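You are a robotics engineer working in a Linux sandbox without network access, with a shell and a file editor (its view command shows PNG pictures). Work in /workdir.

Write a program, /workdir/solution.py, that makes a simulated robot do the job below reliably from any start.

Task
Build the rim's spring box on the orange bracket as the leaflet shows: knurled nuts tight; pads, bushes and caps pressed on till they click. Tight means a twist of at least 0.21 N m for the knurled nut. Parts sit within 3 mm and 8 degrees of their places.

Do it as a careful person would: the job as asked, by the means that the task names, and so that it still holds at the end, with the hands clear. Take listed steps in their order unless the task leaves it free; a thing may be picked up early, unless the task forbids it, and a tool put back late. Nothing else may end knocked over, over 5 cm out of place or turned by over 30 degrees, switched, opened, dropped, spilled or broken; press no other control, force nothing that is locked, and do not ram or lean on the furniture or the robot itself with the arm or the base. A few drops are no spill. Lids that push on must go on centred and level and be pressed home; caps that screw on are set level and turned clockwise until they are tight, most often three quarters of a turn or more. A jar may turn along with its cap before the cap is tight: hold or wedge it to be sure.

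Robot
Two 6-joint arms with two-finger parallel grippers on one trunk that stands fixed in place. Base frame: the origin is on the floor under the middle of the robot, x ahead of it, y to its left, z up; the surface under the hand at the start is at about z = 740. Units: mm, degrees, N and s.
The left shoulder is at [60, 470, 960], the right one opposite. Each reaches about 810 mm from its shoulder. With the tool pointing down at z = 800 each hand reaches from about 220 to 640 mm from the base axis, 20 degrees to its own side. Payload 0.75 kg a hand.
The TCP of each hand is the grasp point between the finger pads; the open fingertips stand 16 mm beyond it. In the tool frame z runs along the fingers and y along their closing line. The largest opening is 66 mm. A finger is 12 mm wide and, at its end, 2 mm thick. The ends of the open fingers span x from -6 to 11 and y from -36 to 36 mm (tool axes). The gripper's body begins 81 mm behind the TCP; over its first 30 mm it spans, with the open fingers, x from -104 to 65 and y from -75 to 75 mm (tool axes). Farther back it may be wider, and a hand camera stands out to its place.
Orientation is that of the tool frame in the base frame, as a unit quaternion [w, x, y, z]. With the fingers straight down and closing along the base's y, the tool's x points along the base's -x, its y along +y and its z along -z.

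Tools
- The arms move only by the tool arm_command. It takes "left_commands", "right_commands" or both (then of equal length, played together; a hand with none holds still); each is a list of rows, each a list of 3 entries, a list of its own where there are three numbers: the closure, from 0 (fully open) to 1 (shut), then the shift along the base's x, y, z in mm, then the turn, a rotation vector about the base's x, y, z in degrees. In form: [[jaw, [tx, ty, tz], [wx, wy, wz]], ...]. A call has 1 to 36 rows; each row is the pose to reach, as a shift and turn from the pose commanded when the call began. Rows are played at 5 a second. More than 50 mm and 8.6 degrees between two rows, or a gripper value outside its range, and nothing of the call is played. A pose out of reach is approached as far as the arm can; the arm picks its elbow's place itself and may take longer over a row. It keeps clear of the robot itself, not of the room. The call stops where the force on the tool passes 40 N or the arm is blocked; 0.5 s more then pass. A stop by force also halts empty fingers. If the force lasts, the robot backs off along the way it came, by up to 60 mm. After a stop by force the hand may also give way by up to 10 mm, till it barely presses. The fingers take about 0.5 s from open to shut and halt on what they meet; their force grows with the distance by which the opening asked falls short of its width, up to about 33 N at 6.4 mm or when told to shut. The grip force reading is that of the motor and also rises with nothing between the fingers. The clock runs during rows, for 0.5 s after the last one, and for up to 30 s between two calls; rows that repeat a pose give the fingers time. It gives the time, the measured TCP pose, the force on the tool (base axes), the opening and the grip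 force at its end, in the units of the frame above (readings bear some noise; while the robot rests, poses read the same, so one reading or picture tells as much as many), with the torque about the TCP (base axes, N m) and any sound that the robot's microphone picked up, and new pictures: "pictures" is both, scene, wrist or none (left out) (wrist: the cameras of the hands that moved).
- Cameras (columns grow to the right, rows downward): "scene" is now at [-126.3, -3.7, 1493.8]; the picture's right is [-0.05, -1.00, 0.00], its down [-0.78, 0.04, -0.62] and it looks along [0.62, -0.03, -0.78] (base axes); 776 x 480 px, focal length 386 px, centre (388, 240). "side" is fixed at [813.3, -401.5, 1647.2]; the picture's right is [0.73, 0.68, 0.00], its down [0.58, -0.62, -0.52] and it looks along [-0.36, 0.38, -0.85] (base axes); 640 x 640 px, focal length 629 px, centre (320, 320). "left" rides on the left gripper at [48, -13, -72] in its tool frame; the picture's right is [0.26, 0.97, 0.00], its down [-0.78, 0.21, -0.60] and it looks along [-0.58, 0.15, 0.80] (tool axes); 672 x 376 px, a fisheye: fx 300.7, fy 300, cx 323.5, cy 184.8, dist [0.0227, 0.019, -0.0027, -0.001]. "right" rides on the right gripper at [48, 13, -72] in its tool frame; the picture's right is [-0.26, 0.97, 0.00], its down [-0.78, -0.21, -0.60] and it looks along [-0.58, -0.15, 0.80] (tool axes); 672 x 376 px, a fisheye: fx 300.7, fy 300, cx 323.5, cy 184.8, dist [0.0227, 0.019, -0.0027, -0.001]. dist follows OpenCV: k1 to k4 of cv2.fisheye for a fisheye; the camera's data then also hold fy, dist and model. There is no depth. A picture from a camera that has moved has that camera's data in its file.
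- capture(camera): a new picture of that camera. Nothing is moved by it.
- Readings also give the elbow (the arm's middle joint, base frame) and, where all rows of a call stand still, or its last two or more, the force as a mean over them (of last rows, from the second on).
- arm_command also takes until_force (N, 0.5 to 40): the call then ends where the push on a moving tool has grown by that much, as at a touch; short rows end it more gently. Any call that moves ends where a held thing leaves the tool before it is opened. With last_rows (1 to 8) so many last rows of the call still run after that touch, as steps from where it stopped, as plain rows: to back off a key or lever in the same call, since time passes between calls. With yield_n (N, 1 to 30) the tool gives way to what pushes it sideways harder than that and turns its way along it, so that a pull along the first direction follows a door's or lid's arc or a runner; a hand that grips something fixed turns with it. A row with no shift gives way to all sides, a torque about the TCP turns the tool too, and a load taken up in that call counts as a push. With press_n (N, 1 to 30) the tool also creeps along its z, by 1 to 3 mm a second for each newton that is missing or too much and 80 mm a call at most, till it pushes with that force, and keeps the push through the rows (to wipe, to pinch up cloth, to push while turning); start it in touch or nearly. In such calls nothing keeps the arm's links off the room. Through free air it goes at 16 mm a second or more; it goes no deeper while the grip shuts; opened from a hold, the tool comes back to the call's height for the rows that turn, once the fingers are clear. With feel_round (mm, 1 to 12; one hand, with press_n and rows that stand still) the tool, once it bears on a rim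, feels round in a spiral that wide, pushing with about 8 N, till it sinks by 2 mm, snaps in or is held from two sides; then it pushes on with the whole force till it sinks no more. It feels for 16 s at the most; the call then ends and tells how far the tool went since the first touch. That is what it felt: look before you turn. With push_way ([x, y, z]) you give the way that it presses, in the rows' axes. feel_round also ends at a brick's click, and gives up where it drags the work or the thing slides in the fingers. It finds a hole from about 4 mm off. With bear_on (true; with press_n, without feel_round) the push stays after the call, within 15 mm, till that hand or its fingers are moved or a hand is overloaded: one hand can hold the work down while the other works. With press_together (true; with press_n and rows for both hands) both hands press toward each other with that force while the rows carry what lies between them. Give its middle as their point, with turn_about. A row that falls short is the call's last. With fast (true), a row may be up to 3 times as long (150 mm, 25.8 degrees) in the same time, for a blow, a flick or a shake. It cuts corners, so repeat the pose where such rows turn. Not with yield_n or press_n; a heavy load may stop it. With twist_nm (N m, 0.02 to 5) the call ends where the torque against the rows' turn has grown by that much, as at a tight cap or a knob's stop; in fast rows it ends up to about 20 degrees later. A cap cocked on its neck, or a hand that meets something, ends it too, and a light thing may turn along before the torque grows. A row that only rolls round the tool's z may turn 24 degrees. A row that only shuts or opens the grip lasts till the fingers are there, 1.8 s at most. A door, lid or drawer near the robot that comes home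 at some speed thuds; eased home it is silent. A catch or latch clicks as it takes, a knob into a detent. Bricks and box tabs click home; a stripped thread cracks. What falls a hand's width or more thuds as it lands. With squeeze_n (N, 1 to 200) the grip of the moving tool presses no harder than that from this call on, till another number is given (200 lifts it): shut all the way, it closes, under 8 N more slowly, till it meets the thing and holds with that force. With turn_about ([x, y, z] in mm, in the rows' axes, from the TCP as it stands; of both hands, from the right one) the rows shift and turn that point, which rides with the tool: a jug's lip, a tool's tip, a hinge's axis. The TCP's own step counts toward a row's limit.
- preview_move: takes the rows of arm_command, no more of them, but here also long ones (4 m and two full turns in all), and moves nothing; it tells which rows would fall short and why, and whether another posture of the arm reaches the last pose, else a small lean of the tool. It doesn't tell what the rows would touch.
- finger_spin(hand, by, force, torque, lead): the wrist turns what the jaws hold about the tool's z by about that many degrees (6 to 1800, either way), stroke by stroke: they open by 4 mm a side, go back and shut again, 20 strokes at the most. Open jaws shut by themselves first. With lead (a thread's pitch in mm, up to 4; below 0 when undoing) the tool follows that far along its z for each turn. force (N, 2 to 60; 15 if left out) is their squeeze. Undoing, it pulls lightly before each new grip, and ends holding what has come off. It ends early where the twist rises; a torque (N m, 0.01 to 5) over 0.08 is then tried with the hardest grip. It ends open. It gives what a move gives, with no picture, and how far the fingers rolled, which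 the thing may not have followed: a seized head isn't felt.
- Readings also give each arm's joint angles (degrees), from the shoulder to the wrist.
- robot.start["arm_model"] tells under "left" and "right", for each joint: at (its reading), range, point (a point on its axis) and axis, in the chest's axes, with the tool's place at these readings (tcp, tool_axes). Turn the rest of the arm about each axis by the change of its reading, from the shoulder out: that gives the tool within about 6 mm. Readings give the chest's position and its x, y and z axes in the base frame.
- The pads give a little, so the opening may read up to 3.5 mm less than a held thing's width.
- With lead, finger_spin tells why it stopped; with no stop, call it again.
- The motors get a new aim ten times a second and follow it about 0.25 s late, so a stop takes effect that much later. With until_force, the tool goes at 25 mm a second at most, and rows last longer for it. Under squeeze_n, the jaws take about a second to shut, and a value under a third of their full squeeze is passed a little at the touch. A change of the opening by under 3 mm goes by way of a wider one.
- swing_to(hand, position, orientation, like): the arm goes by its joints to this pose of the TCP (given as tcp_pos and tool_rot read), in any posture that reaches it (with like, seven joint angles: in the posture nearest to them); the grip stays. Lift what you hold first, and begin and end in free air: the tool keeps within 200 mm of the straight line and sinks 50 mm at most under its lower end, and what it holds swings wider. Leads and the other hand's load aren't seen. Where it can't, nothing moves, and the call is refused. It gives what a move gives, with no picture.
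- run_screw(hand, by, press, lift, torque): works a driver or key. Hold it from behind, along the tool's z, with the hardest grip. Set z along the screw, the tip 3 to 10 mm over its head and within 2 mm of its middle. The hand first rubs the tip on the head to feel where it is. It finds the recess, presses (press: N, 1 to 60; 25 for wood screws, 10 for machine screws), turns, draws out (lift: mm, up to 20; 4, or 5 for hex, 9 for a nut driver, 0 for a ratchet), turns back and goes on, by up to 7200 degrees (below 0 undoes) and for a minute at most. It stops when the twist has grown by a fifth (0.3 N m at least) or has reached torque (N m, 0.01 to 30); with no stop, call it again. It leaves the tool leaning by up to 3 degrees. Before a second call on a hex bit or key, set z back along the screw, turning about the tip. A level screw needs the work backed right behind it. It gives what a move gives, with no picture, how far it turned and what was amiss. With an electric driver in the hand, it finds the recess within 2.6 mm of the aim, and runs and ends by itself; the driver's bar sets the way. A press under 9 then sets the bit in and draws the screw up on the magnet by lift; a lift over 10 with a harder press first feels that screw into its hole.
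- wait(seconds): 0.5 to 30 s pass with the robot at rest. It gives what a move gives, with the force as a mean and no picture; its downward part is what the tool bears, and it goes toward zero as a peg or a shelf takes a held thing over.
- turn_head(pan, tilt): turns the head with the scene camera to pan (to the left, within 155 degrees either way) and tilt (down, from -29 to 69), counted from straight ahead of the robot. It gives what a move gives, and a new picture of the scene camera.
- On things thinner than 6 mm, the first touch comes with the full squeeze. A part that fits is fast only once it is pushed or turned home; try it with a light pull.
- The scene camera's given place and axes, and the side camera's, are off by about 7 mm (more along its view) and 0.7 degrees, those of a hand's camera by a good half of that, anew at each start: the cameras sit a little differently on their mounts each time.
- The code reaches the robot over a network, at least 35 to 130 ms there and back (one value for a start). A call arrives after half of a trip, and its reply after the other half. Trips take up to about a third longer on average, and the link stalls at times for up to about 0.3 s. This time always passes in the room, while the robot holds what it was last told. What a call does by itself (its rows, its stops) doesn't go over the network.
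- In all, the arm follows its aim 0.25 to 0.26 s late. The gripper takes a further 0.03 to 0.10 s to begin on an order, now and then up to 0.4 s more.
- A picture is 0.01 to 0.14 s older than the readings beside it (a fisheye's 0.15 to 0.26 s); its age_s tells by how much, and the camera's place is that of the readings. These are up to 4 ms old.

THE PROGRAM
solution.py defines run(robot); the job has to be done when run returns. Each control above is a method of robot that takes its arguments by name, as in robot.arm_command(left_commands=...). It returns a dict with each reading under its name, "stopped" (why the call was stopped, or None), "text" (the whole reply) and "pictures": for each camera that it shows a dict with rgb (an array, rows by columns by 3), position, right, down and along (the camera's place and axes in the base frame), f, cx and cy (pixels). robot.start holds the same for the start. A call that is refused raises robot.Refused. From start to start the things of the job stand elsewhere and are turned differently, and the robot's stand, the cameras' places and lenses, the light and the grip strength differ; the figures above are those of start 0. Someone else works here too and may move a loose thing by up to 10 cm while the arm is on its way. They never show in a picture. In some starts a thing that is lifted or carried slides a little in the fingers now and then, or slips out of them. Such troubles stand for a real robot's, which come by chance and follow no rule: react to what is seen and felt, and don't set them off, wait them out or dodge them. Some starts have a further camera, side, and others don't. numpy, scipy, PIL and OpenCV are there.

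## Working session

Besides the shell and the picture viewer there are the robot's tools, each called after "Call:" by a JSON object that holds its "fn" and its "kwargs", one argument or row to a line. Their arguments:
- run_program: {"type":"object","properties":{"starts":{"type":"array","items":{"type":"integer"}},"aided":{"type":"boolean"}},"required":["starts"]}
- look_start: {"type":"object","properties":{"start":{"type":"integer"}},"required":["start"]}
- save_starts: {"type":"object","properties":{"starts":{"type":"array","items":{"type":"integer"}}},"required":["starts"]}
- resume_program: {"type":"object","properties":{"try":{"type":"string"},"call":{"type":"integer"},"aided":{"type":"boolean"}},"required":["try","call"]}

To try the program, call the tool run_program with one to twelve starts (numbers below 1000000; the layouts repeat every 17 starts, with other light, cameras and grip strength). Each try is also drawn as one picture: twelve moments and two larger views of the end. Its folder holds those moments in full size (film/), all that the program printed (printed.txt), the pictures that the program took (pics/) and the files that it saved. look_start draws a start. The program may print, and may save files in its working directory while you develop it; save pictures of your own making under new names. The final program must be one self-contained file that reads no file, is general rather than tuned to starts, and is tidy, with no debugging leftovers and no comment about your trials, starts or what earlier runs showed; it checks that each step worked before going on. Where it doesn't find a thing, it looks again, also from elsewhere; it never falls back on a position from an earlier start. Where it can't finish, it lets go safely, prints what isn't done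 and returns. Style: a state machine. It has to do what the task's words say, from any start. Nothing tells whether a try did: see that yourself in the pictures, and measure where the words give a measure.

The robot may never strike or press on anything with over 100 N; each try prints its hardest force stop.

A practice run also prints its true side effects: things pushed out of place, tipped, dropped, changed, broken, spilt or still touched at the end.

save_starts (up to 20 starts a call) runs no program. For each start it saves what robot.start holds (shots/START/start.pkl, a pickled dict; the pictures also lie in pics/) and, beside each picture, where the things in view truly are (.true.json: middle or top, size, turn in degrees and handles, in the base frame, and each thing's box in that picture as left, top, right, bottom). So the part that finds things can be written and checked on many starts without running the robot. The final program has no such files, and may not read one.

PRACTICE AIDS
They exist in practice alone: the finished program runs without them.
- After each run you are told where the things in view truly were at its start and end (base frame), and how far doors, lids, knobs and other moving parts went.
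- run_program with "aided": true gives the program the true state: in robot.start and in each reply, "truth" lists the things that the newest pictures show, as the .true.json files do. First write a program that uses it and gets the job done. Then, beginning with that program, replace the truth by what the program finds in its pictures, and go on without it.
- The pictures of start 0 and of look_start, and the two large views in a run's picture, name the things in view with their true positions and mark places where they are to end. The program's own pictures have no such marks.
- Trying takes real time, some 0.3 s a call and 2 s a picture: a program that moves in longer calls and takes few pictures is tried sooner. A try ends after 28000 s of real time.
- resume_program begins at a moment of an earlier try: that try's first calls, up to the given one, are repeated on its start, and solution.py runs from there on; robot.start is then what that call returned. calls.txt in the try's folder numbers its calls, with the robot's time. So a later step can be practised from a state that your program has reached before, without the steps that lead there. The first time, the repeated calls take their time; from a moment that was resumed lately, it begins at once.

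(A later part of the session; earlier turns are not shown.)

View /workdir/m.png

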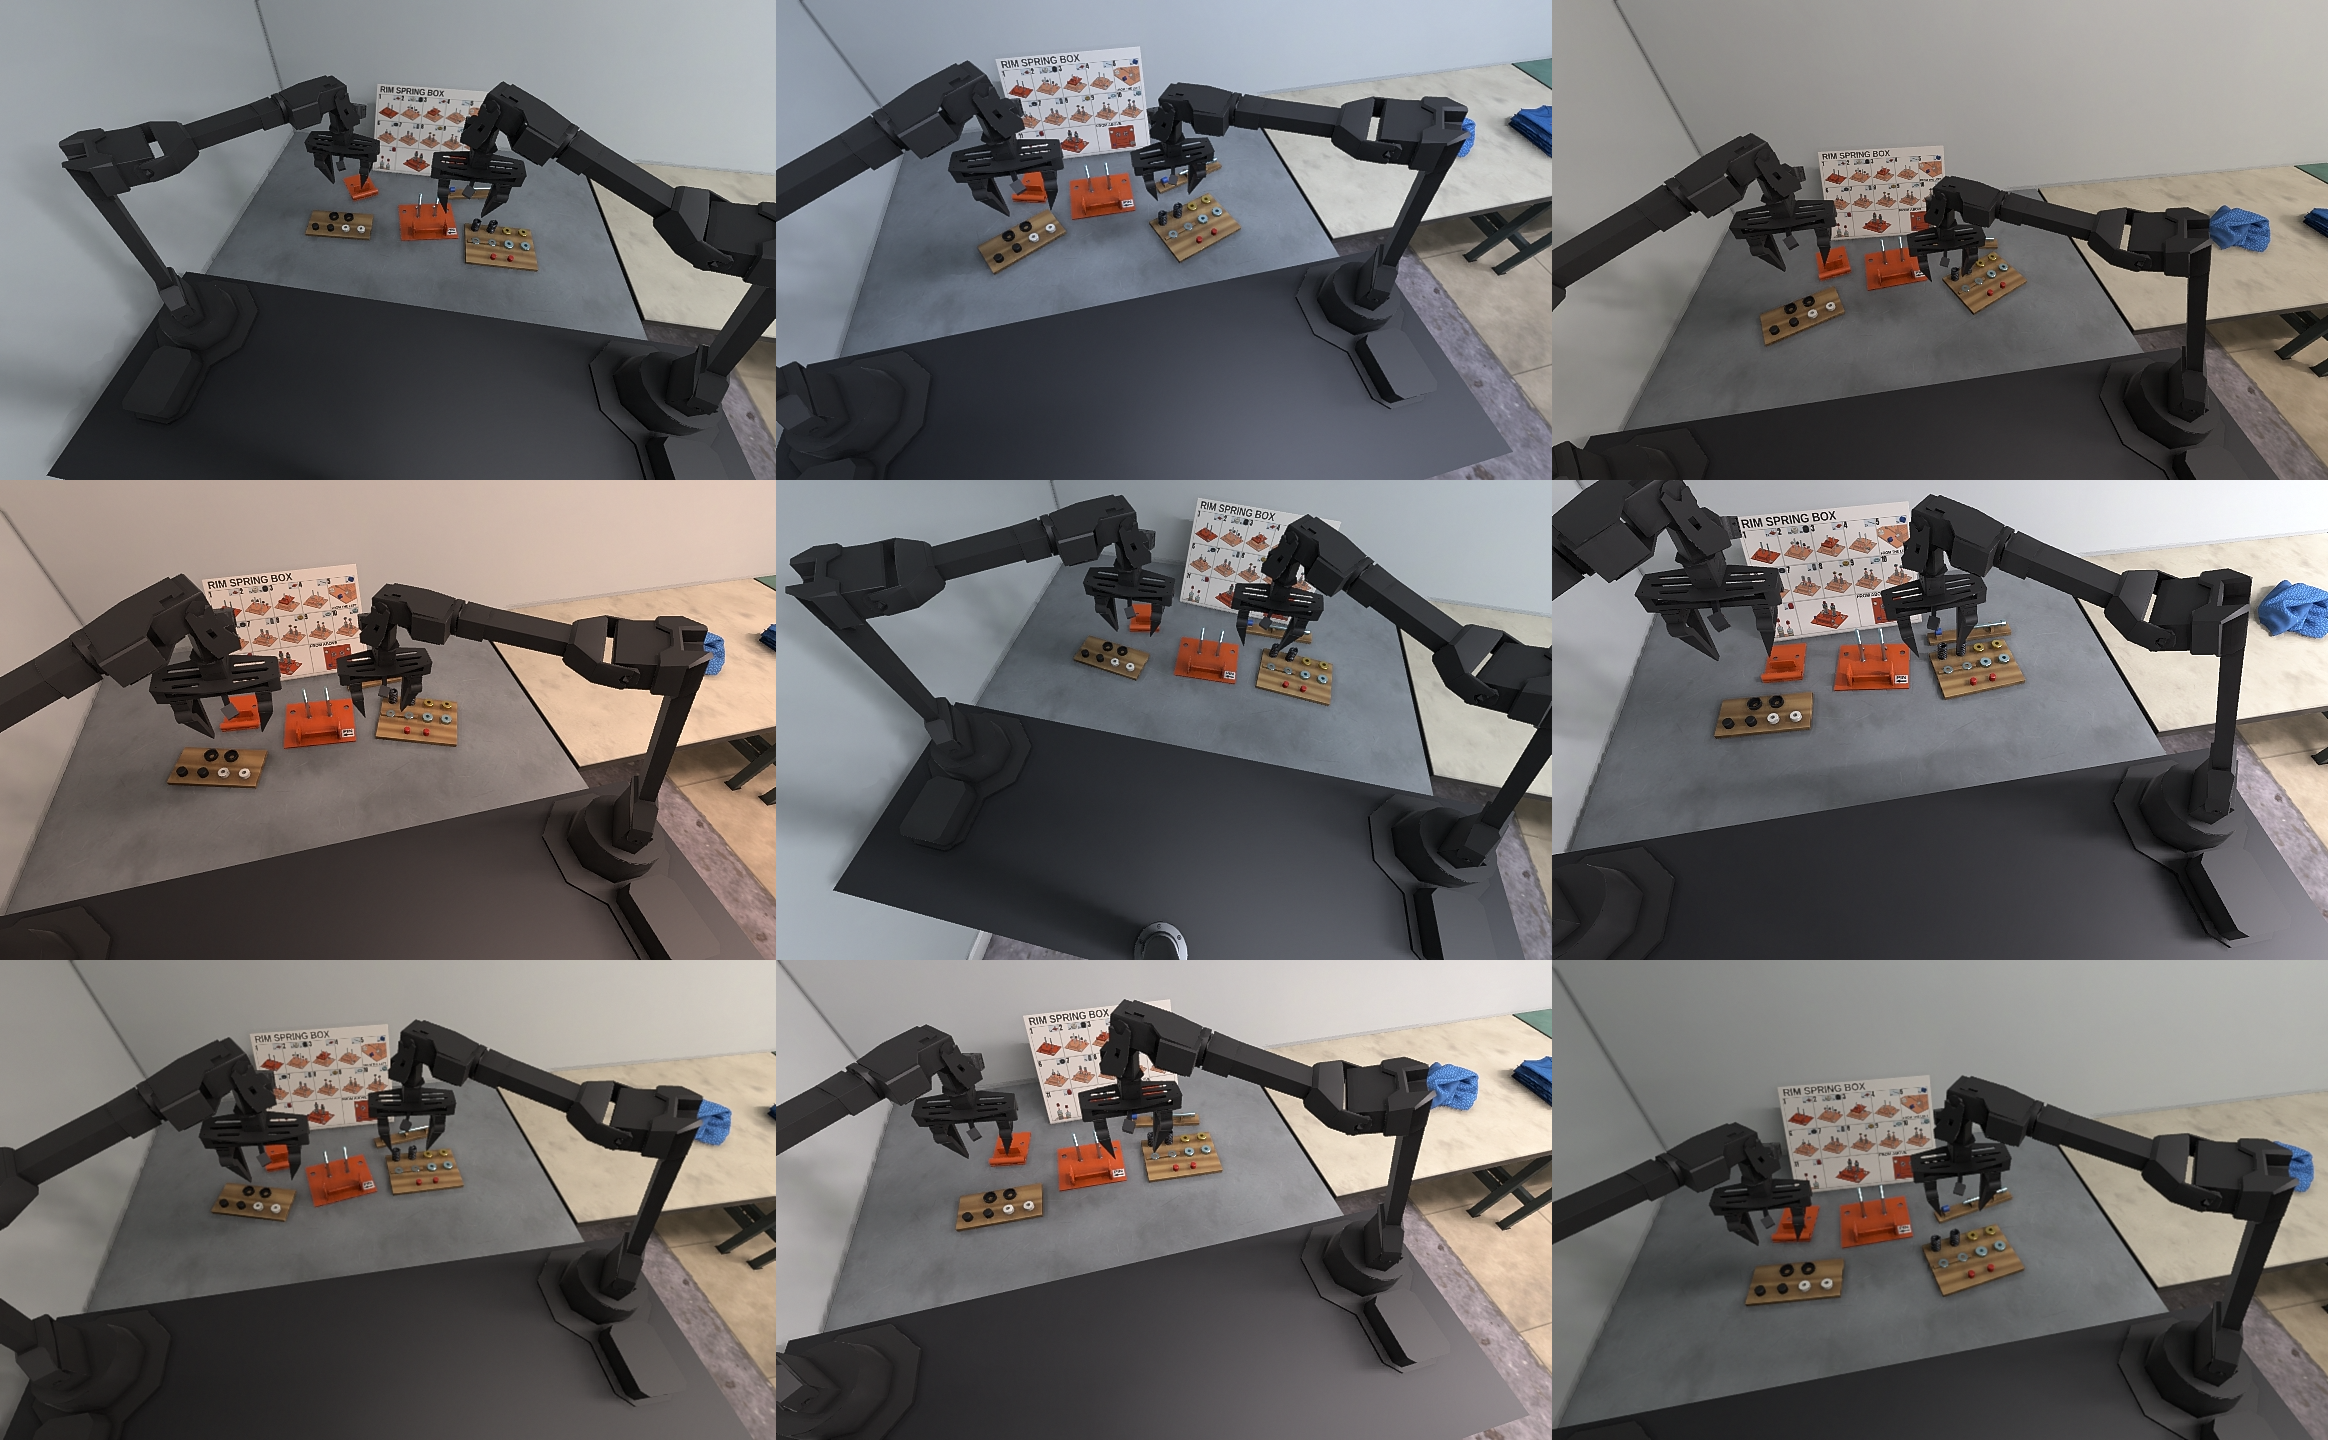

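```bash
mkdir -p /workdir/dev; cd /workdir; cat > dev/base.py <<'E'
import numpy as np, pickle, time
from scipy.spatial.transform import Rotation as Rot
from PIL import Image
def Rq(q): return Rot.from_quat([q[1],q[2],q[3],q[0]]).as_matrix()
def qR(R):
    q=Rot.from_matrix(R).as_quat(); return [float(q[3]),float(q[0]),float(q[1]),float(q[2])]
def rv(v): return Rot.from_rotvec(np.radians(v)).as_matrix()
def vr(R): return np.degrees(Rot.from_matrix(R).as_rotvec())
DOWN=np.diag([-1.,1,-1])
def down(yaw=0,pitch=0): return rv([0,0,yaw])@rv([0,-pitch,0])@DOWN
class B:
    def __init__(s,robot):
        s.r=robot; s.st=robot.start; s.jaw={'left':0,'right':0}; s.log=[]
    def pose(s,h): return np.array(s.st[h+'_tcp_pos']),Rq(s.st[h+'_tool_rot'])
    def rel(s,h,d,w=(0,0,0),jaw=None,step=40,astep=8,hold=0,**kw):
        if jaw is not None: s.jaw[h]=jaw
        d=np.array(d,float);w=np.array(w,float)
        n=max(1,int(np.ceil(max(np.linalg.norm(d)/step,np.linalg.norm(w)/astep))))
        rows=[[s.jaw[h],(d*(i+1)/n).tolist(),(w*(i+1)/n).tolist()] for i in range(n)]
        rows+=[rows[-1]]*hold
        s.st=s.r.arm_command(**{h+'_commands':rows},**kw)
        return s.st
    def go(s,h,p,R,it=1,**kw):
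        for i in range(it):
            p0,R0=s.pose(h)
            s.rel(h,np.array(p)-p0,vr(R@R0.T),**kw)
        p0,R0=s.pose(h)
        print(h,'go',np.round(p,1),'err',np.round(p0-p,1),np.round(vr(R0@R.T),1),s.st['stopped'],'t',s.st['time'])
    def snap(s,cam,name):
        o=s.r.capture(camera=cam)
        p=o['pictures'][cam]
        pickle.dump(dict(pic=p,st={k:v for k,v in s.st.items() if k!='pictures'},truth=o.get('truth')),open(name+'.pkl','wb'))
        Image.fromarray(p['rgb']).save(name+'.png')
        return o
E
cat > solution.py <<'E'
import sys,os
sys.path.insert(0,'/workdir/dev')
print(os.getcwd(), os.listdir('.'))
from base import *
def run(robot):
    b=B(robot)
    print(dir(robot))
    print(robot.start.get('truth'))
    b.go('left',[350,350,1000],down(0))
    b.go('right',[400,-350,1000],down(0))
    print(b.st['text'])
    o=b.snap('scene','s0'); print(o['text'], o.keys())
    b.snap('side','s1')
    b.go('right',[600,-100,1000],down(0,20))
    b.snap('right','r0')
    for i,(y,z) in enumerate([(-110,990),(-20,990),(70,990),(70,920),(-20,920),(-110,920)]):
        b.go('right',[700,y,z],down(0,45))
        b.snap('right',f'r{i+1}')
    print(b.st['text'])
E
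```

```text
(no output)
```

Call:
{"fn": "run_program", "kwargs": {
  "starts": [0],
  "aided": true
}}

```text
start 0: the program ran to its end; ended at 14 s after 18 calls; force stops 0; side effects: none; picture: runs/003_start0/film.png
truly, at the start (base frame, mm): rim bracket middle [587.0, 13.0, 794.0], turned -82.0 degrees; rocker plate middle [647.0, 245.0, 754.0], turned -95.0 degrees; hinge pin middle [671.0, -267.0, 770.0], turned 0.0 degrees; spring cup middle [471.0, 290.0, 757.0], turned -117.0 degrees; coil spring middle [574.0, -196.0, 774.0], turned -99.0 degrees; spring keeper middle [559.0, -295.0, 758.0], turned -99.0 degrees; keeper washer middle [521.0, -188.0, 761.0], turned -99.0 degrees; spring cup middle [448.0, 245.0, 757.0], turned -117.0 degrees; coil spring middle [566.0, -245.0, 774.0], turned -29.0 degrees; spring keeper middle [551.0, -344.0, 758.0], turned -99.0 degrees; keeper washer middle [514.0, -238.0, 761.0], turned -99.0 degrees; pin cap middle [670.0, -147.0, 770.0], turned 0.0 degrees; bump pad middle [447.0, 358.0, 760.0], turned -117.0 degrees; mounting bush middle [402.0, 269.0, 759.0], turned -117.0 degrees; knurled nut middle [507.0, -287.0, 758.0], turned -99.0 degrees; thread cap middle [463.0, -230.0, 759.0], turned -99.0 degrees
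truly, at the end (base frame, mm): rim bracket middle [587.0, 13.0, 794.0], turned -82.0 degrees; rocker plate middle [647.0, 245.0, 754.0], turned -95.0 degrees; hinge pin middle [671.0, -267.0, 770.0], turned 0.0 degrees; spring cup middle [471.0, 290.0, 757.0], turned -117.0 degrees; coil spring middle [574.0, -196.0, 774.0], turned -99.0 degrees; spring keeper middle [559.0, -295.0, 758.0], turned -99.0 degrees; keeper washer middle [521.0, -188.0, 761.0], turned -99.0 degrees; spring cup middle [448.0, 245.0, 757.0], turned -117.0 degrees; coil spring middle [566.0, -245.0, 774.0], turned -29.0 degrees; spring keeper middle [551.0, -344.0, 758.0], turned -99.0 degrees; keeper washer middle [514.0, -238.0, 761.0], turned -99.0 degrees; pin cap middle [670.0, -147.0, 770.0], turned 0.0 degrees; bump pad middle [447.0, 358.0, 760.0], turned -117.0 degrees; mounting bush middle [402.0, 269.0, 759.0], turned -117.0 degrees; knurled nut middle [507.0, -287.0, 758.0], turned -99.0 degrees; thread cap middle [463.0, -230.0, 759.0], turned -99.0 degrees
: -99.0, 'tilt': 0, 'foot_top_z': [752.0, 767.0]}]
left go [ 350  350 1000] err [0.2 1.2 0. ] [0.  0.7 0.2] None t 1.9
right go [ 400 -350 1000] err [3.1 0.5 3.1] [ 0.1  0.8 -0.2] None t 3.9
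time: 3.9
left_tcp_pos: [349.8, 351.2, 999.6]
left_tool_rot: [-0.006, -0.002, 1.0, -0.001]
left_force: [5.5, -1.9, 1.4]
left_torque: [0.14, 0.12, -0.02]
left_finger_gap: 66.2
left_gripper_force: 0.0
left_joint angles: [22.0, -6.9, 0.0, 109.6, 0.4, 78.0, 22.1]
left_elbow: [78.0, 461.1, 1264.0]
right_tcp_pos: [403.1, -349.5, 1003.1]
right_tool_rot: [-0.007, 0.002, 1.0, 0.001]
right_force: [5.5, 2.2, 2.1]
right_torque: [-0.08, 0.14, -0.01]
right_finger_gap: 66.2
right_gripper_force: 0.1
right_joint angles: [19.1, 2.3, 0.0, 98.2, 0.4, 80.3, 19.2]
right_elbow: [128.8, -448.1, 1256.6]
right joints allow a turn about the tool's z of: [150.0, -190.0]
chest position: [0.1, 0.2, 960.0]
chest axes: [[1.0, 0.0, 0.0], [0.0, 1.0, 0.0], [0.0, 0.0, 1.0]]
head pan, tilt: [-2.6, 51.4]
taken dict_keys(['stopped', 'text', 'taken', 'truth', 'pictures'])
right go [ 600 -100 1000] err [-28.  -31.7  -2.9] [0.5 1.8 0.3] None t 7.2
right go [ 700 -110  990] err [-120.8  -21.7    4.5] [ 0.1 25.1  0.3] None t 8.2
right go [700 -20 990] err [-120.2 -111.     4.2] [ 0.1 24.9  0.3] None t 9.3
right go [700  70 990] err [-119.1 -200.5    4.1] [-0.  24.5  0.4] None t 10.4
right go [700  70 920] err [-118.1 -197.7   71.7] [ 0.3 24.1  0.5] None t 11.4
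right go [700 -20 920] err [-116.5 -104.7   69.9] [ 0.  23.2  0.5] None t 12.5
right go [ 700 -110  920] err [-81.2  -8.5  45.9] [ 0.2 15.6  0.8] None t 13.8
time: 13.8
left_tcp_pos: [349.3, 351.5, 999.5]
left_tool_rot: [-0.006, -0.002, 1.0, -0.001]
left_force: [3.2, -1.1, 0.2]
left_torque: [0.05, 0.07, -0.01]
left_finger_gap: 66.2
left_gripper_force: 0.1
left_joint angles: [22.0, -7.1, 0.0, 109.8, 0.4, 78.0, 22.1]
left_elbow: [80.4, 464.8, 1262.4]
right_tcp_pos: [618.8, -118.5, 965.9]
right_tool_rot: [0.254, -0.006, 0.967, 0.004]
right_force: [-0.9, -0.1, 1.9]
right_torque: [-0.03, 0.15, -0.01]
right_finger_gap: 66.2
right_gripper_force: 0.0
right_joint angles: [37.2, 61.4, 0.0, 11.4, -16.8, 83.0, 34.9]
right_elbow: [292.2, -293.4, 1051.2]
right hand out of reach, approached as far as the arm can: row 2 (row 2: the arm is stretched; short by 24.0 mm and 4.0 degrees)
right joints allow a turn about the tool's z of: [140.0, -210.0]
chest position: [0.1, 0.2, 960.0]
chest axes: [[1.0, 0.0, 0.0], [0.0, 1.0, 0.0], [0.0, 0.0, 1.0]]
head pan, tilt: [-2.6, 51.4]
```

```bash
cd /workdir; ls -R runs/003_start0 | head -80; head -c 900 runs/003_start0/printed.txt; cat runs/003_start0/calls.txt | head -30
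```

```text
runs/003_start0:
calls.txt
film
film.png
pics
printed.txt
r0.pkl
r0.png
r1.pkl
r1.png
r2.pkl
r2.png
r3.pkl
r3.png
r4.pkl
r4.png
r5.pkl
r5.png
r6.pkl
r6.png
s0.pkl
s0.png
s1.pkl
s1.png
solution.py

runs/003_start0/film:
00_0s.png
01_0s.png
02_4s.png
03_4s.png
04_4s.png
05_4s.png
06_9s.png
07_9s.png
08_9s.png
09_9s.png
10_14s.png
11_14s.png

runs/003_start0/pics:
000_left.json
000_left.png
000_right.json
000_right.png
000_scene.json
000_scene.png
000_side.json
000_side.png
003_scene.json
003_scene.png
004_side.json
004_side.png
006_right.json
006_right.png
008_right.json
008_right.png
011_right.json
011_right.png
013_right.json
013_right.png
015_right.json
015_right.png
017_right.json
017_right.png
019_right.json
019_right.png
/workdir/runs/003_start0 ['.link', 'solution.py', 'printed.txt']
['Refused', '__class__', '__delattr__', '__dict__', '__dir__', '__doc__', '__eq__', '__firstlineno__', '__format__', '__ge__', '__getattr__', '__getattribute__', '__getstate__', '__gt__', '__hash__', '__init__', '__init_subclass__', '__le__', '__lt__', '__module__', '__ne__', '__new__', '__reduce__', '__reduce_ex__', '__repr__', '__setattr__', '__sizeof__', '__static_attributes__', '__str__', '__subclasshook__', '__weakref__', '_answer', '_n', 'start']
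[{'name': 'rim bracket', 'centre': [587.0, 13.0, 794.0], 'size': [184.0, 156.0, 108.0], 'yaw': -82.0, 'tilt': 0, 'foot_top_z': [740.0, 848.0]}, {'name': 'rocker plate', 'centre': [647.0, 245.0, 754.0], 'size': [96.0, 130.0, 28.0], 'yaw': -95.0, 'tilt': 0, 'foot_top_z': [740.0, 768.0]}, {'name': 'hinge pin', 'centre': [671.0, -267.0, 770.0], 'size': [18.0, 18.0, 136.0], 'yaw':1 1.9 s arm_command
2 3.9 s arm_command
3 3.9 s capture
4 4.3 s capture
5 7.2 s arm_command
6 7.2 s capture
7 8.2 s arm_command
8 8.3 s capture
9 9.3 s arm_command
10 9.4 s capture
11 10.4 s arm_command
12 10.4 s capture
13 11.4 s arm_command
14 11.5 s capture
15 12.5 s arm_command
16 12.6 s capture
17 13.8 s arm_command
18 13.9 s capture
```

View /workdir/runs/003_start0/film.png

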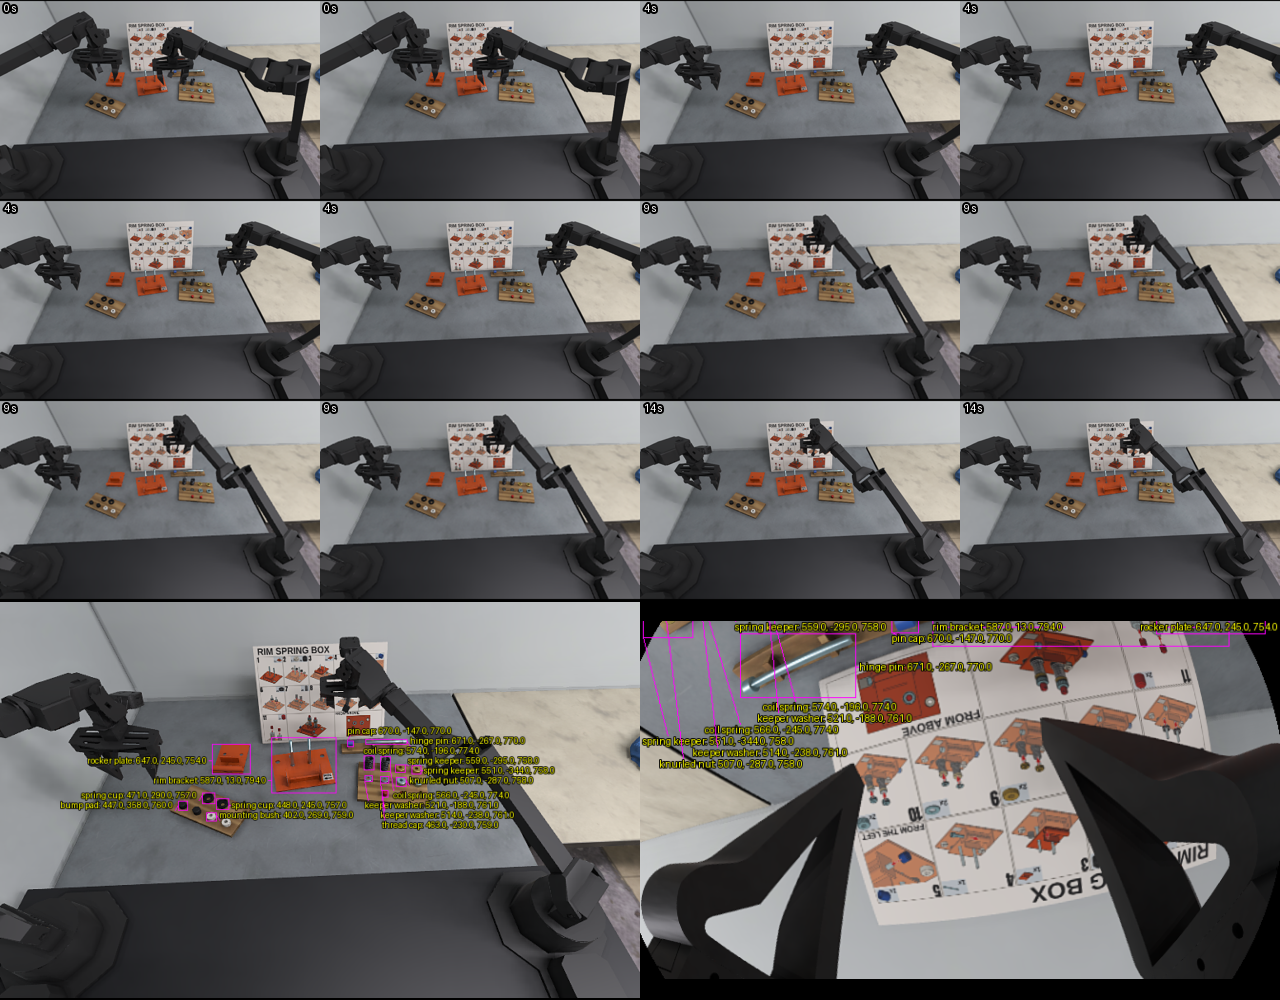

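```bash
cd /workdir; cat > dev/kin.py <<'E'
import numpy as np, pickle
from base import *
SH={'left':np.array([60.,470,960]),'right':np.array([60.,-470,960])}
def model(start,h):
    return start['arm_model'][h]
def fk(m,q):
    R=np.eye(3);t=np.zeros(3)
    for i in range(7):
        a=np.array(m['axis'][i],float)
        if np.linalg.norm(a)<.5: continue
        Ri=rv(a/np.linalg.norm(a)*(q[i]-m['at'][i])); p=np.array(m['point'][i])
        t=t+R@(p-Ri@p); R=R@Ri
    return R@np.array(m['tcp'])+t+[0,0,960], R@np.array(m['tool_axes']).T
if __name__=='__main__':
    st=pickle.load(open('/workdir/shots/0/start.pkl','rb'))
    for h in SH:
        m=model(st,h); P=np.array(m['point'])
        print(np.linalg.norm(P[3]-P[1]),np.linalg.norm(P[5]-P[3]),np.linalg.norm(m['tcp']-P[5]))
        print(fk(m,[0]*7)); print(fk(m,[0,0,0,90,0,0,0]))
        print(np.array(m['tool_axes']).T,Rq(st[h+'_tool_rot']))
    m=model(st,'right')
    print(fk(m,[37.2, 61.4, 0.0, 11.4, -16.8, 83.0, 34.9]),Rq([0.254, -0.006, 0.967, 0.004]))
    print(fk(m,[19.1, 2.3, 0.0, 98.2, 0.4, 80.3, 19.2]))
    # leaflet corners from scene + side
    def ray(c,u,v): 
        d=c['along']+c['right']*(u-c['cx'])/c['f']+c['down']*(v-c['cy'])/c['f']; return c['position'],d/np.linalg.norm(d)
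    def tri(rs):
        A=sum(np.eye(3)-np.outer(d,d) for p,d in rs); b=sum((np.eye(3)-np.outer(d,d))@p for p,d in rs); return np.linalg.solve(A,b)
    sc,sd=st['pictures']['scene'],st['pictures']['side']
    p,d=ray(sd,331,567); print(p+d*(740-p[2])/d[2])
    p,d=ray(sc,318,171); print(p+d*(740-p[2])/d[2])
    print(tri([ray(sc,470,48),ray(sd,473,640)]))
E
cd dev; python3 kin.py; cd ..; python3 -c "
from PIL import Image
a=Image.open('runs/003_start0/s0.png').crop((190,30,560,300)).resize((1480,1080),Image.LANCZOS); a.save('m.png')"
```

```text
305.83959848260326 300.0302318100628 199.71627374853557
(array([ 119.48200949,  470.0400583 , 1759.74037714]), array([[ 1.00004433e+00,  7.82392582e-04, -8.06747263e-04],
       [-8.06810318e-04,  1.00003978e+00, -4.46144272e-05],
       [ 8.32867468e-04,  1.81878413e-05,  9.99975458e-01]]))
(array([ 619.25725397,  470.07589585, 1260.02262968]), array([[ 8.32930462e-04, -5.35223297e-05,  9.99975459e-01],
       [-8.78461092e-04,  1.00003972e+00,  2.71489857e-05],
       [-1.00004427e+00, -8.54102756e-04,  8.06750460e-04]]))
[[-1.      0.0031 -0.009 ]
 [ 0.003   1.      0.0084]
 [ 0.009   0.0084 -0.9999]] [[-0.99996     0.00403185 -0.00798371]
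 [ 0.00396786  0.99996     0.00801571]
 [ 0.00801571  0.00798371 -0.999936  ]]
305.9203817989249 299.9434946785811 199.72826540076895
(array([ 119.58416362, -470.05211918, 1759.73807139]), array([[ 9.99959937e-01, -8.70824497e-04, -7.76103690e-04],
       [ 8.41818605e-04,  1.00000211e+00,  1.83047586e-05],
       [ 7.45720668e-04, -6.80882259e-05,  1.00003556e+00]]))
(array([ 619.2324219 , -470.00510811, 1260.04285784]), array([[ 7.45650311e-04, -1.62176771e-04,  1.00003556e+00],
       [ 7.47804192e-04,  1.00000218e+00,  1.12469466e-04],
       [-9.99960012e-01,  7.76735956e-04,  7.76101965e-04]]))
[[-0.9999 -0.0053 -0.0096]
 [-0.0052  0.9999 -0.0134]
 [ 0.0097 -0.0133 -0.9999]] [[-0.99993201 -0.0060695  -0.00995717]
 [-0.00592951  0.99988401 -0.01402884]
 [ 0.01004117 -0.01396884 -0.99985201]]
(array([ 618.68607326, -117.86575762,  965.90042569]), array([[-0.8712243 , -0.01408002,  0.49066614],
       [-0.00950893,  0.99988723,  0.01181121],
       [-0.49071269,  0.00568156, -0.87130876]])) [[-0.8708517  -0.01364068  0.49135654]
 [-0.00957528  0.99989596  0.0107877 ]
 [-0.49145257  0.00468961 -0.87089172]]
(array([ 403.24039391, -349.70733881, 1003.00904957]), array([[-0.99984573,  0.00371253, -0.01467093],
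       [ 0.00365453,  0.99999374,  0.00193788],
       [ 0.01470714,  0.00193265, -0.99992637]]))
[ 715.96710766 -275.54757294  740.        ]
[740.55990558 161.03191034 740.        ]
[ 881.94961345 -268.18463314 1017.3247122 ]
```

View /workdir/m.png

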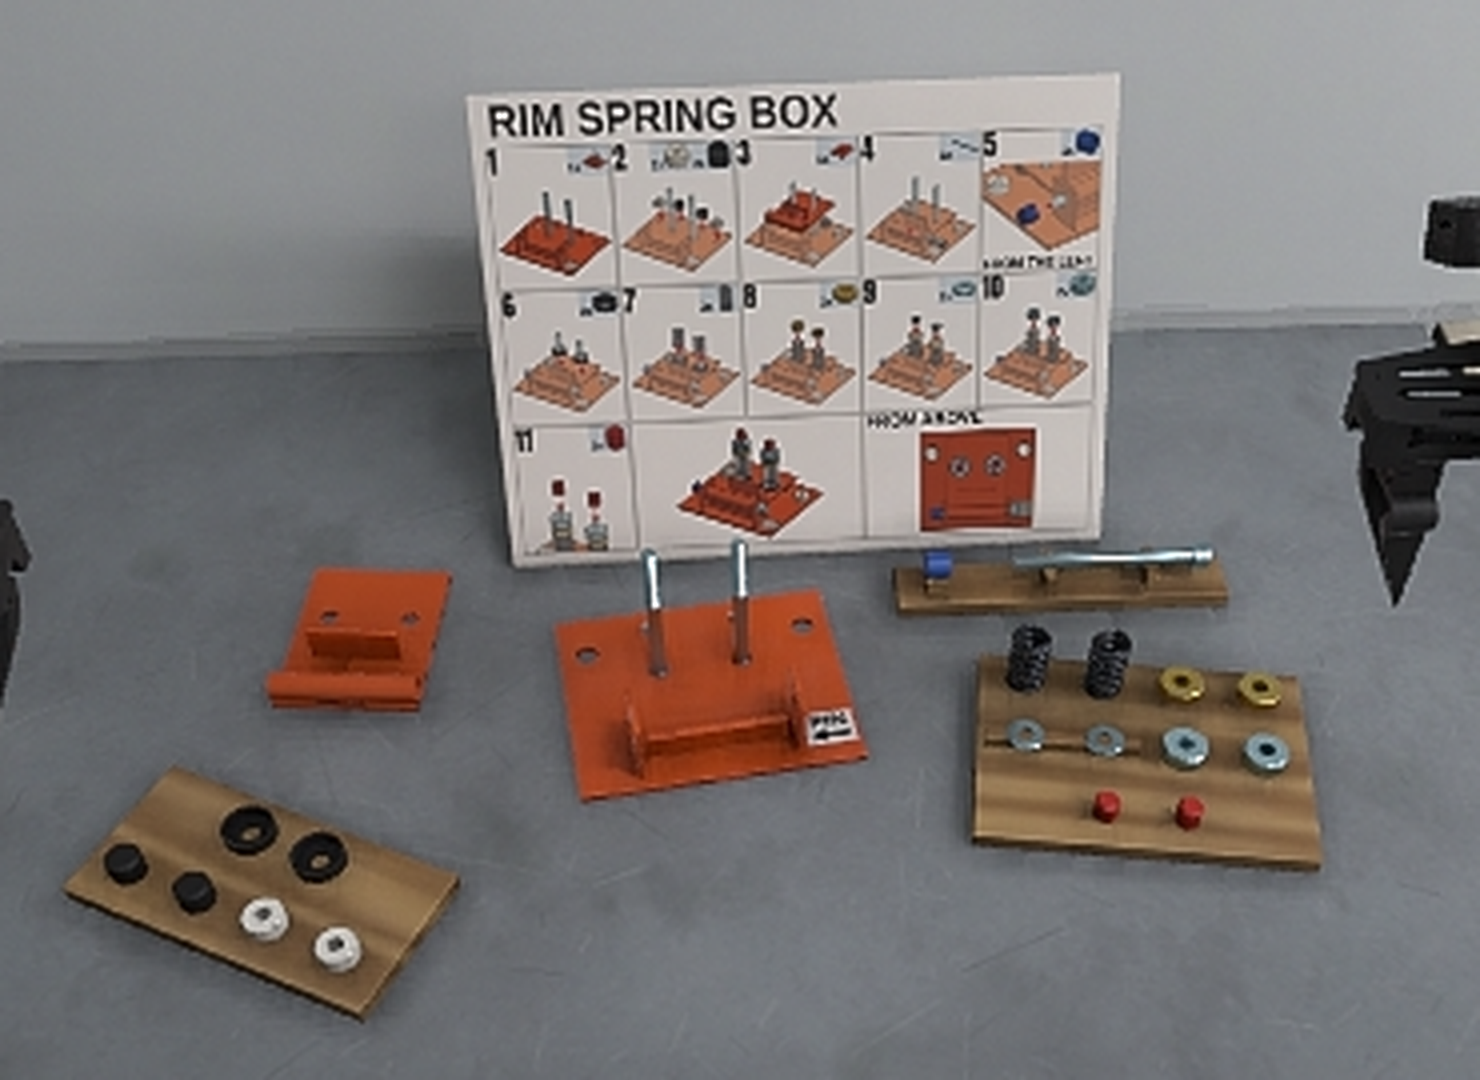

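```bash
cd /workdir; cat >> dev/base.py <<'E'
SH={'left':np.array([60.,470,960]),'right':np.array([60.,-470,960])}
L1=np.hypot(59.55,300);A1=np.arctan2(59.55,300);L2=300.;L3=199.7
def ik(h,p,R):
    w=np.array(p)-L3*R[:,2]-SH[h]
    a=np.arctan2(w[1],w[0]); r=np.hypot(w[0],w[1]); D=np.hypot(r,w[2])
    c=(D*D-L1*L1-L2*L2)/(2*L1*L2)
    if abs(c)>1: return None
    e=np.arccos(c); q4=e+A1
    q2=np.arctan2(r,w[2])-np.arctan2(L2*np.sin(e),L1+L2*np.cos(e))-A1
    M=(rv([0,0,np.degrees(a)])@rv([0,np.degrees(q2+q4),0])).T@R
    q5=np.arctan2(M[1,2],M[0,2]); q6=np.arccos(np.clip(M[2,2],-1,1)); q7=np.arctan2(M[2,1],-M[2,0])
    s=-1 if h=='left' else 1
    return np.degrees([s*a,q2,0,q4,s*q5,q6,s*q7]),D
def radial(h,p):
    d=np.array(p)-SH[h]; return np.degrees(np.arctan2(d[1],d[0]))
E
cd dev; python3 -c "
from base import *
print(ik('right',[618.8, -118.5, 965.9],Rq([0.254, -0.006, 0.967, 0.004])))
print(ik('left',[308.7, 173.0, 1087.0],Rq([-0.004, 0.002, 1.0, 0.004])))
for h,p,pi in [('right',[720,-180,930],60),('right',[720,-180,850],55),('right',[690,-60,930],70),('right',[690,-60,850],65),('left',[730,100,930],70),('left',[710,100,860],60),('left',[690,20,900],70),('left',[560,30,900],40),('right',[560,-30,900],40)]:
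    print(h,p,ik(h,p,down(radial(h,p),pi)))
"; cd ..
cat > solution.py <<'E'
import sys,os
sys.path.insert(0,'/workdir/dev')
from base import *
def run(robot):
    b=B(robot)
    b.go('left',[350,350,1000],down(0))
    b.go('right',[400,-350,1000],down(0))
    i=0
    for h,p,pi,dy in [('right',[740,-190,1000],62,-10),('right',[720,-190,930],50,-10),('right',[680,-190,870],40,-10),('right',[700,-70,990],70,-15),('right',[680,-70,910],60,-15),('right',[400,-350,1000],0,0),
       ('left',[740,110,1000],70,10),('left',[710,110,930],60,10),('left',[680,110,880],45,10),('left',[690,30,990],70,15),('left',[670,30,920],65,15),('left',[350,350,1000],0,0)]:
        b.go(h,p,down(radial(h,p)+dy,pi),hold=1)
        b.snap(h,f'c{i}'); i+=1
E
```

```text
(array([ 37.1742275 ,  59.48888799,   0.        ,  15.28086169,
       -16.96823241,  81.0675236 ,  35.50302784]), np.float64(605.4742481922925))
(array([5.00294488e+01, 6.21221038e+00, 0.00000000e+00, 7.71086346e+01,
       5.59921726e-02, 9.73249879e+01, 4.98070919e+01]), np.float64(508.4625849664741))
right [720, -180, 930] (array([ 2.37203956e+01,  4.75056979e+01,  0.00000000e+00,  5.97310492e+01,
        2.90209239e-14,  1.27632529e+01, -3.31323167e-14]), np.float64(552.3910117905746))
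right [720, -180, 850] (array([ 2.37203956e+01,  5.54547659e+01,  0.00000000e+00,  5.74009852e+01,
        2.88374978e-14,  1.21442489e+01, -2.41865579e-14]), np.float64(557.3360669420392))
right [690, -60, 930] (array([ 3.30558228e+01,  5.40196602e+01,  0.00000000e+00,  5.33902781e+01,
        1.98963313e-13,  2.59006166e+00, -4.95072980e-14]), np.float64(565.3072187014477))
right [690, -60, 850] (array([ 3.30558228e+01,  6.20778268e+01,  0.00000000e+00,  5.01458928e+01,
        1.37654171e-13,  2.77628039e+00, -1.08003727e-13]), np.float64(571.2492027520703))
left [730, 100, 930] (array([ 2.89091837e+01,  5.80228109e+01,  0.00000000e+00,  4.54822217e+01,
        2.78380559e-14,  6.49496738e+00, -2.41200430e-14]), np.float64(578.9873635352949))
left [710, 100, 860] (array([ 2.96498635e+01,  6.06022681e+01,  0.00000000e+00,  4.79657041e+01,
       -4.77874821e-14,  1.14320278e+01,  2.98144424e-14]), np.float64(574.9852244825744))
left [690, 20, 900] (array([ 3.55376778e+01,  6.36253094e+01,  0.00000000e+00,  4.01863048e+01,
       -3.92854026e-14,  6.18838581e+00,  2.51061161e-15]), np.float64(586.6113993343049))
left [560, 30, 900] (array([ 4.13477772e+01,  4.34682005e+01,  0.00000000e+00,  6.27482972e+01,
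        1.62573203e-14,  3.37835023e+01, -1.98344243e-14]), np.float64(545.6485676091655))
right [560, -30, 900] (array([ 4.13477772e+01,  4.34682005e+01,  0.00000000e+00,  6.27482972e+01,
        1.62573203e-14,  3.37835023e+01, -1.98344243e-14]), np.float64(545.6485676091655))
```

Call:
{"fn": "run_program", "kwargs": {
  "starts": [0]
}}

```text
start 0: the program ran to its end; ended at 30 s after 26 calls; force stops 0; side effects: none; picture: runs/004_start0/film.png
truly, at the start (base frame, mm): rim bracket middle [587.0, 13.0, 794.0], turned -82.0 degrees; rocker plate middle [647.0, 245.0, 754.0], turned -95.0 degrees; hinge pin middle [671.0, -267.0, 770.0], turned 0.0 degrees; spring cup middle [471.0, 290.0, 757.0], turned -117.0 degrees; coil spring middle [574.0, -196.0, 774.0], turned -99.0 degrees; spring keeper middle [559.0, -295.0, 758.0], turned -99.0 degrees; keeper washer middle [521.0, -188.0, 761.0], turned -99.0 degrees; spring cup middle [448.0, 245.0, 757.0], turned -117.0 degrees; coil spring middle [566.0, -245.0, 774.0], turned -29.0 degrees; spring keeper middle [551.0, -344.0, 758.0], turned -99.0 degrees; keeper washer middle [514.0, -238.0, 761.0], turned -99.0 degrees; pin cap middle [670.0, -147.0, 770.0], turned 0.0 degrees; bump pad middle [447.0, 358.0, 760.0], turned -117.0 degrees; mounting bush middle [402.0, 269.0, 759.0], turned -117.0 degrees; knurled nut middle [507.0, -287.0, 758.0], turned -99.0 degrees; thread cap middle [463.0, -230.0, 759.0], turned -99.0 degrees
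truly, at the end (base frame, mm): rim bracket middle [587.0, 13.0, 794.0], turned -82.0 degrees; rocker plate middle [647.0, 245.0, 754.0], turned -95.0 degrees; hinge pin middle [671.0, -267.0, 770.0], turned 0.0 degrees; spring cup middle [471.0, 290.0, 757.0], turned -117.0 degrees; coil spring middle [574.0, -196.0, 774.0], turned -99.0 degrees; spring keeper middle [559.0, -295.0, 758.0], turned -99.0 degrees; keeper washer middle [521.0, -188.0, 761.0], turned -99.0 degrees; spring cup middle [448.0, 245.0, 757.0], turned -117.0 degrees; coil spring middle [566.0, -245.0, 774.0], turned -29.0 degrees; spring keeper middle [551.0, -344.0, 758.0], turned -99.0 degrees; keeper washer middle [514.0, -238.0, 761.0], turned -99.0 degrees; pin cap middle [670.0, -147.0, 770.0], turned 0.0 degrees; bump pad middle [447.0, 358.0, 760.0], turned -117.0 degrees; mounting bush middle [402.0, 269.0, 759.0], turned -117.0 degrees; knurled nut middle [507.0, -287.0, 758.0], turned -99.0 degrees; thread cap middle [463.0, -230.0, 759.0], turned -99.0 degrees
left go [ 350  350 1000] err [0.3 0.8 0.4] [0.1 0.8 0. ] None t 1.8
right go [ 400 -350 1000] err [2.9 0.1 2.8] [ 0.3  0.9 -0.1] None t 3.8
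right go [ 740 -190 1000] err [-4.4 -3.9 -9.9] [ 0.1 -0.1  0.2] None t 6.6
right go [ 720 -190  930] err [-0.7  0.5  2.5] [ 0.1 -0.3  0.4] None t 8.1
right go [ 680 -190  870] err [-1.5  0.6 -9.9] [-0.6  0.5 -0.1] None t 9.6
right go [700 -70 990] err [1.  3.3 9.4] [ 0.5 -0.1  0.6] None t 11.6
right go [680 -70 910] err [ 2.5 -4.2  3.3] [ 0.  -0.6 -0.5] None t 13.3
right go [ 400 -350 1000] err [1.4 4.5 1.8] [0.3 0.1 0. ] None t 16.6
left go [ 740  110 1000] err [-1.  -0.7 -9.3] [ 0.3  0.1 -0.9] None t 20.2
left go [710 110 930] err [ -0.8   3.1 -22.2] [0.8 1.3 0.3] None t 21.7
left go [680 110 880] err [-1.3  0.9  7.5] [-0.2 -0.3  0.3] None t 23.1
left go [690  30 990] err [ 3.4 -4.2 15.2] [-0.7 -0.8 -0.4] None t 25.0
left go [670  30 920] err [  0.2   4.7 -19.6] [0.9 0.8 0.4] None t 26.7
left go [ 350  350 1000] err [ 2.1 -5.  29. ] [-1.3 -1.5  0.8] None t 30.2
```

```bash
cd /workdir; cat > mont.py <<'E'
import sys
from PIL import Image
# usage: mont.py out cols scale rot files...
out,cols,sc,rot=sys.argv[1],int(sys.argv[2]),float(sys.argv[3]),int(sys.argv[4]); fs=sys.argv[5:]
ims=[Image.open(f).convert('RGB').rotate(rot,expand=True) for f in fs]
ims=[i.resize((int(i.width*sc),int(i.height*sc)),Image.LANCZOS) for i in ims]
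w=max(i.width for i in ims);h=max(i.height for i in ims)
W=Image.new('RGB',(w*cols,h*((len(ims)+cols-1)//cols)))
for k,i in enumerate(ims): W.paste(i,((k%cols)*w,(k//cols)*h))
W.save(out)
E
R=runs/004_start0; python3 mont.py m.png 2 1.4 180 $R/c1.png $R/c3.png $R/c4.png $R/c7.png $R/c8.png $R/c9.png
```

```text
(no output)
```

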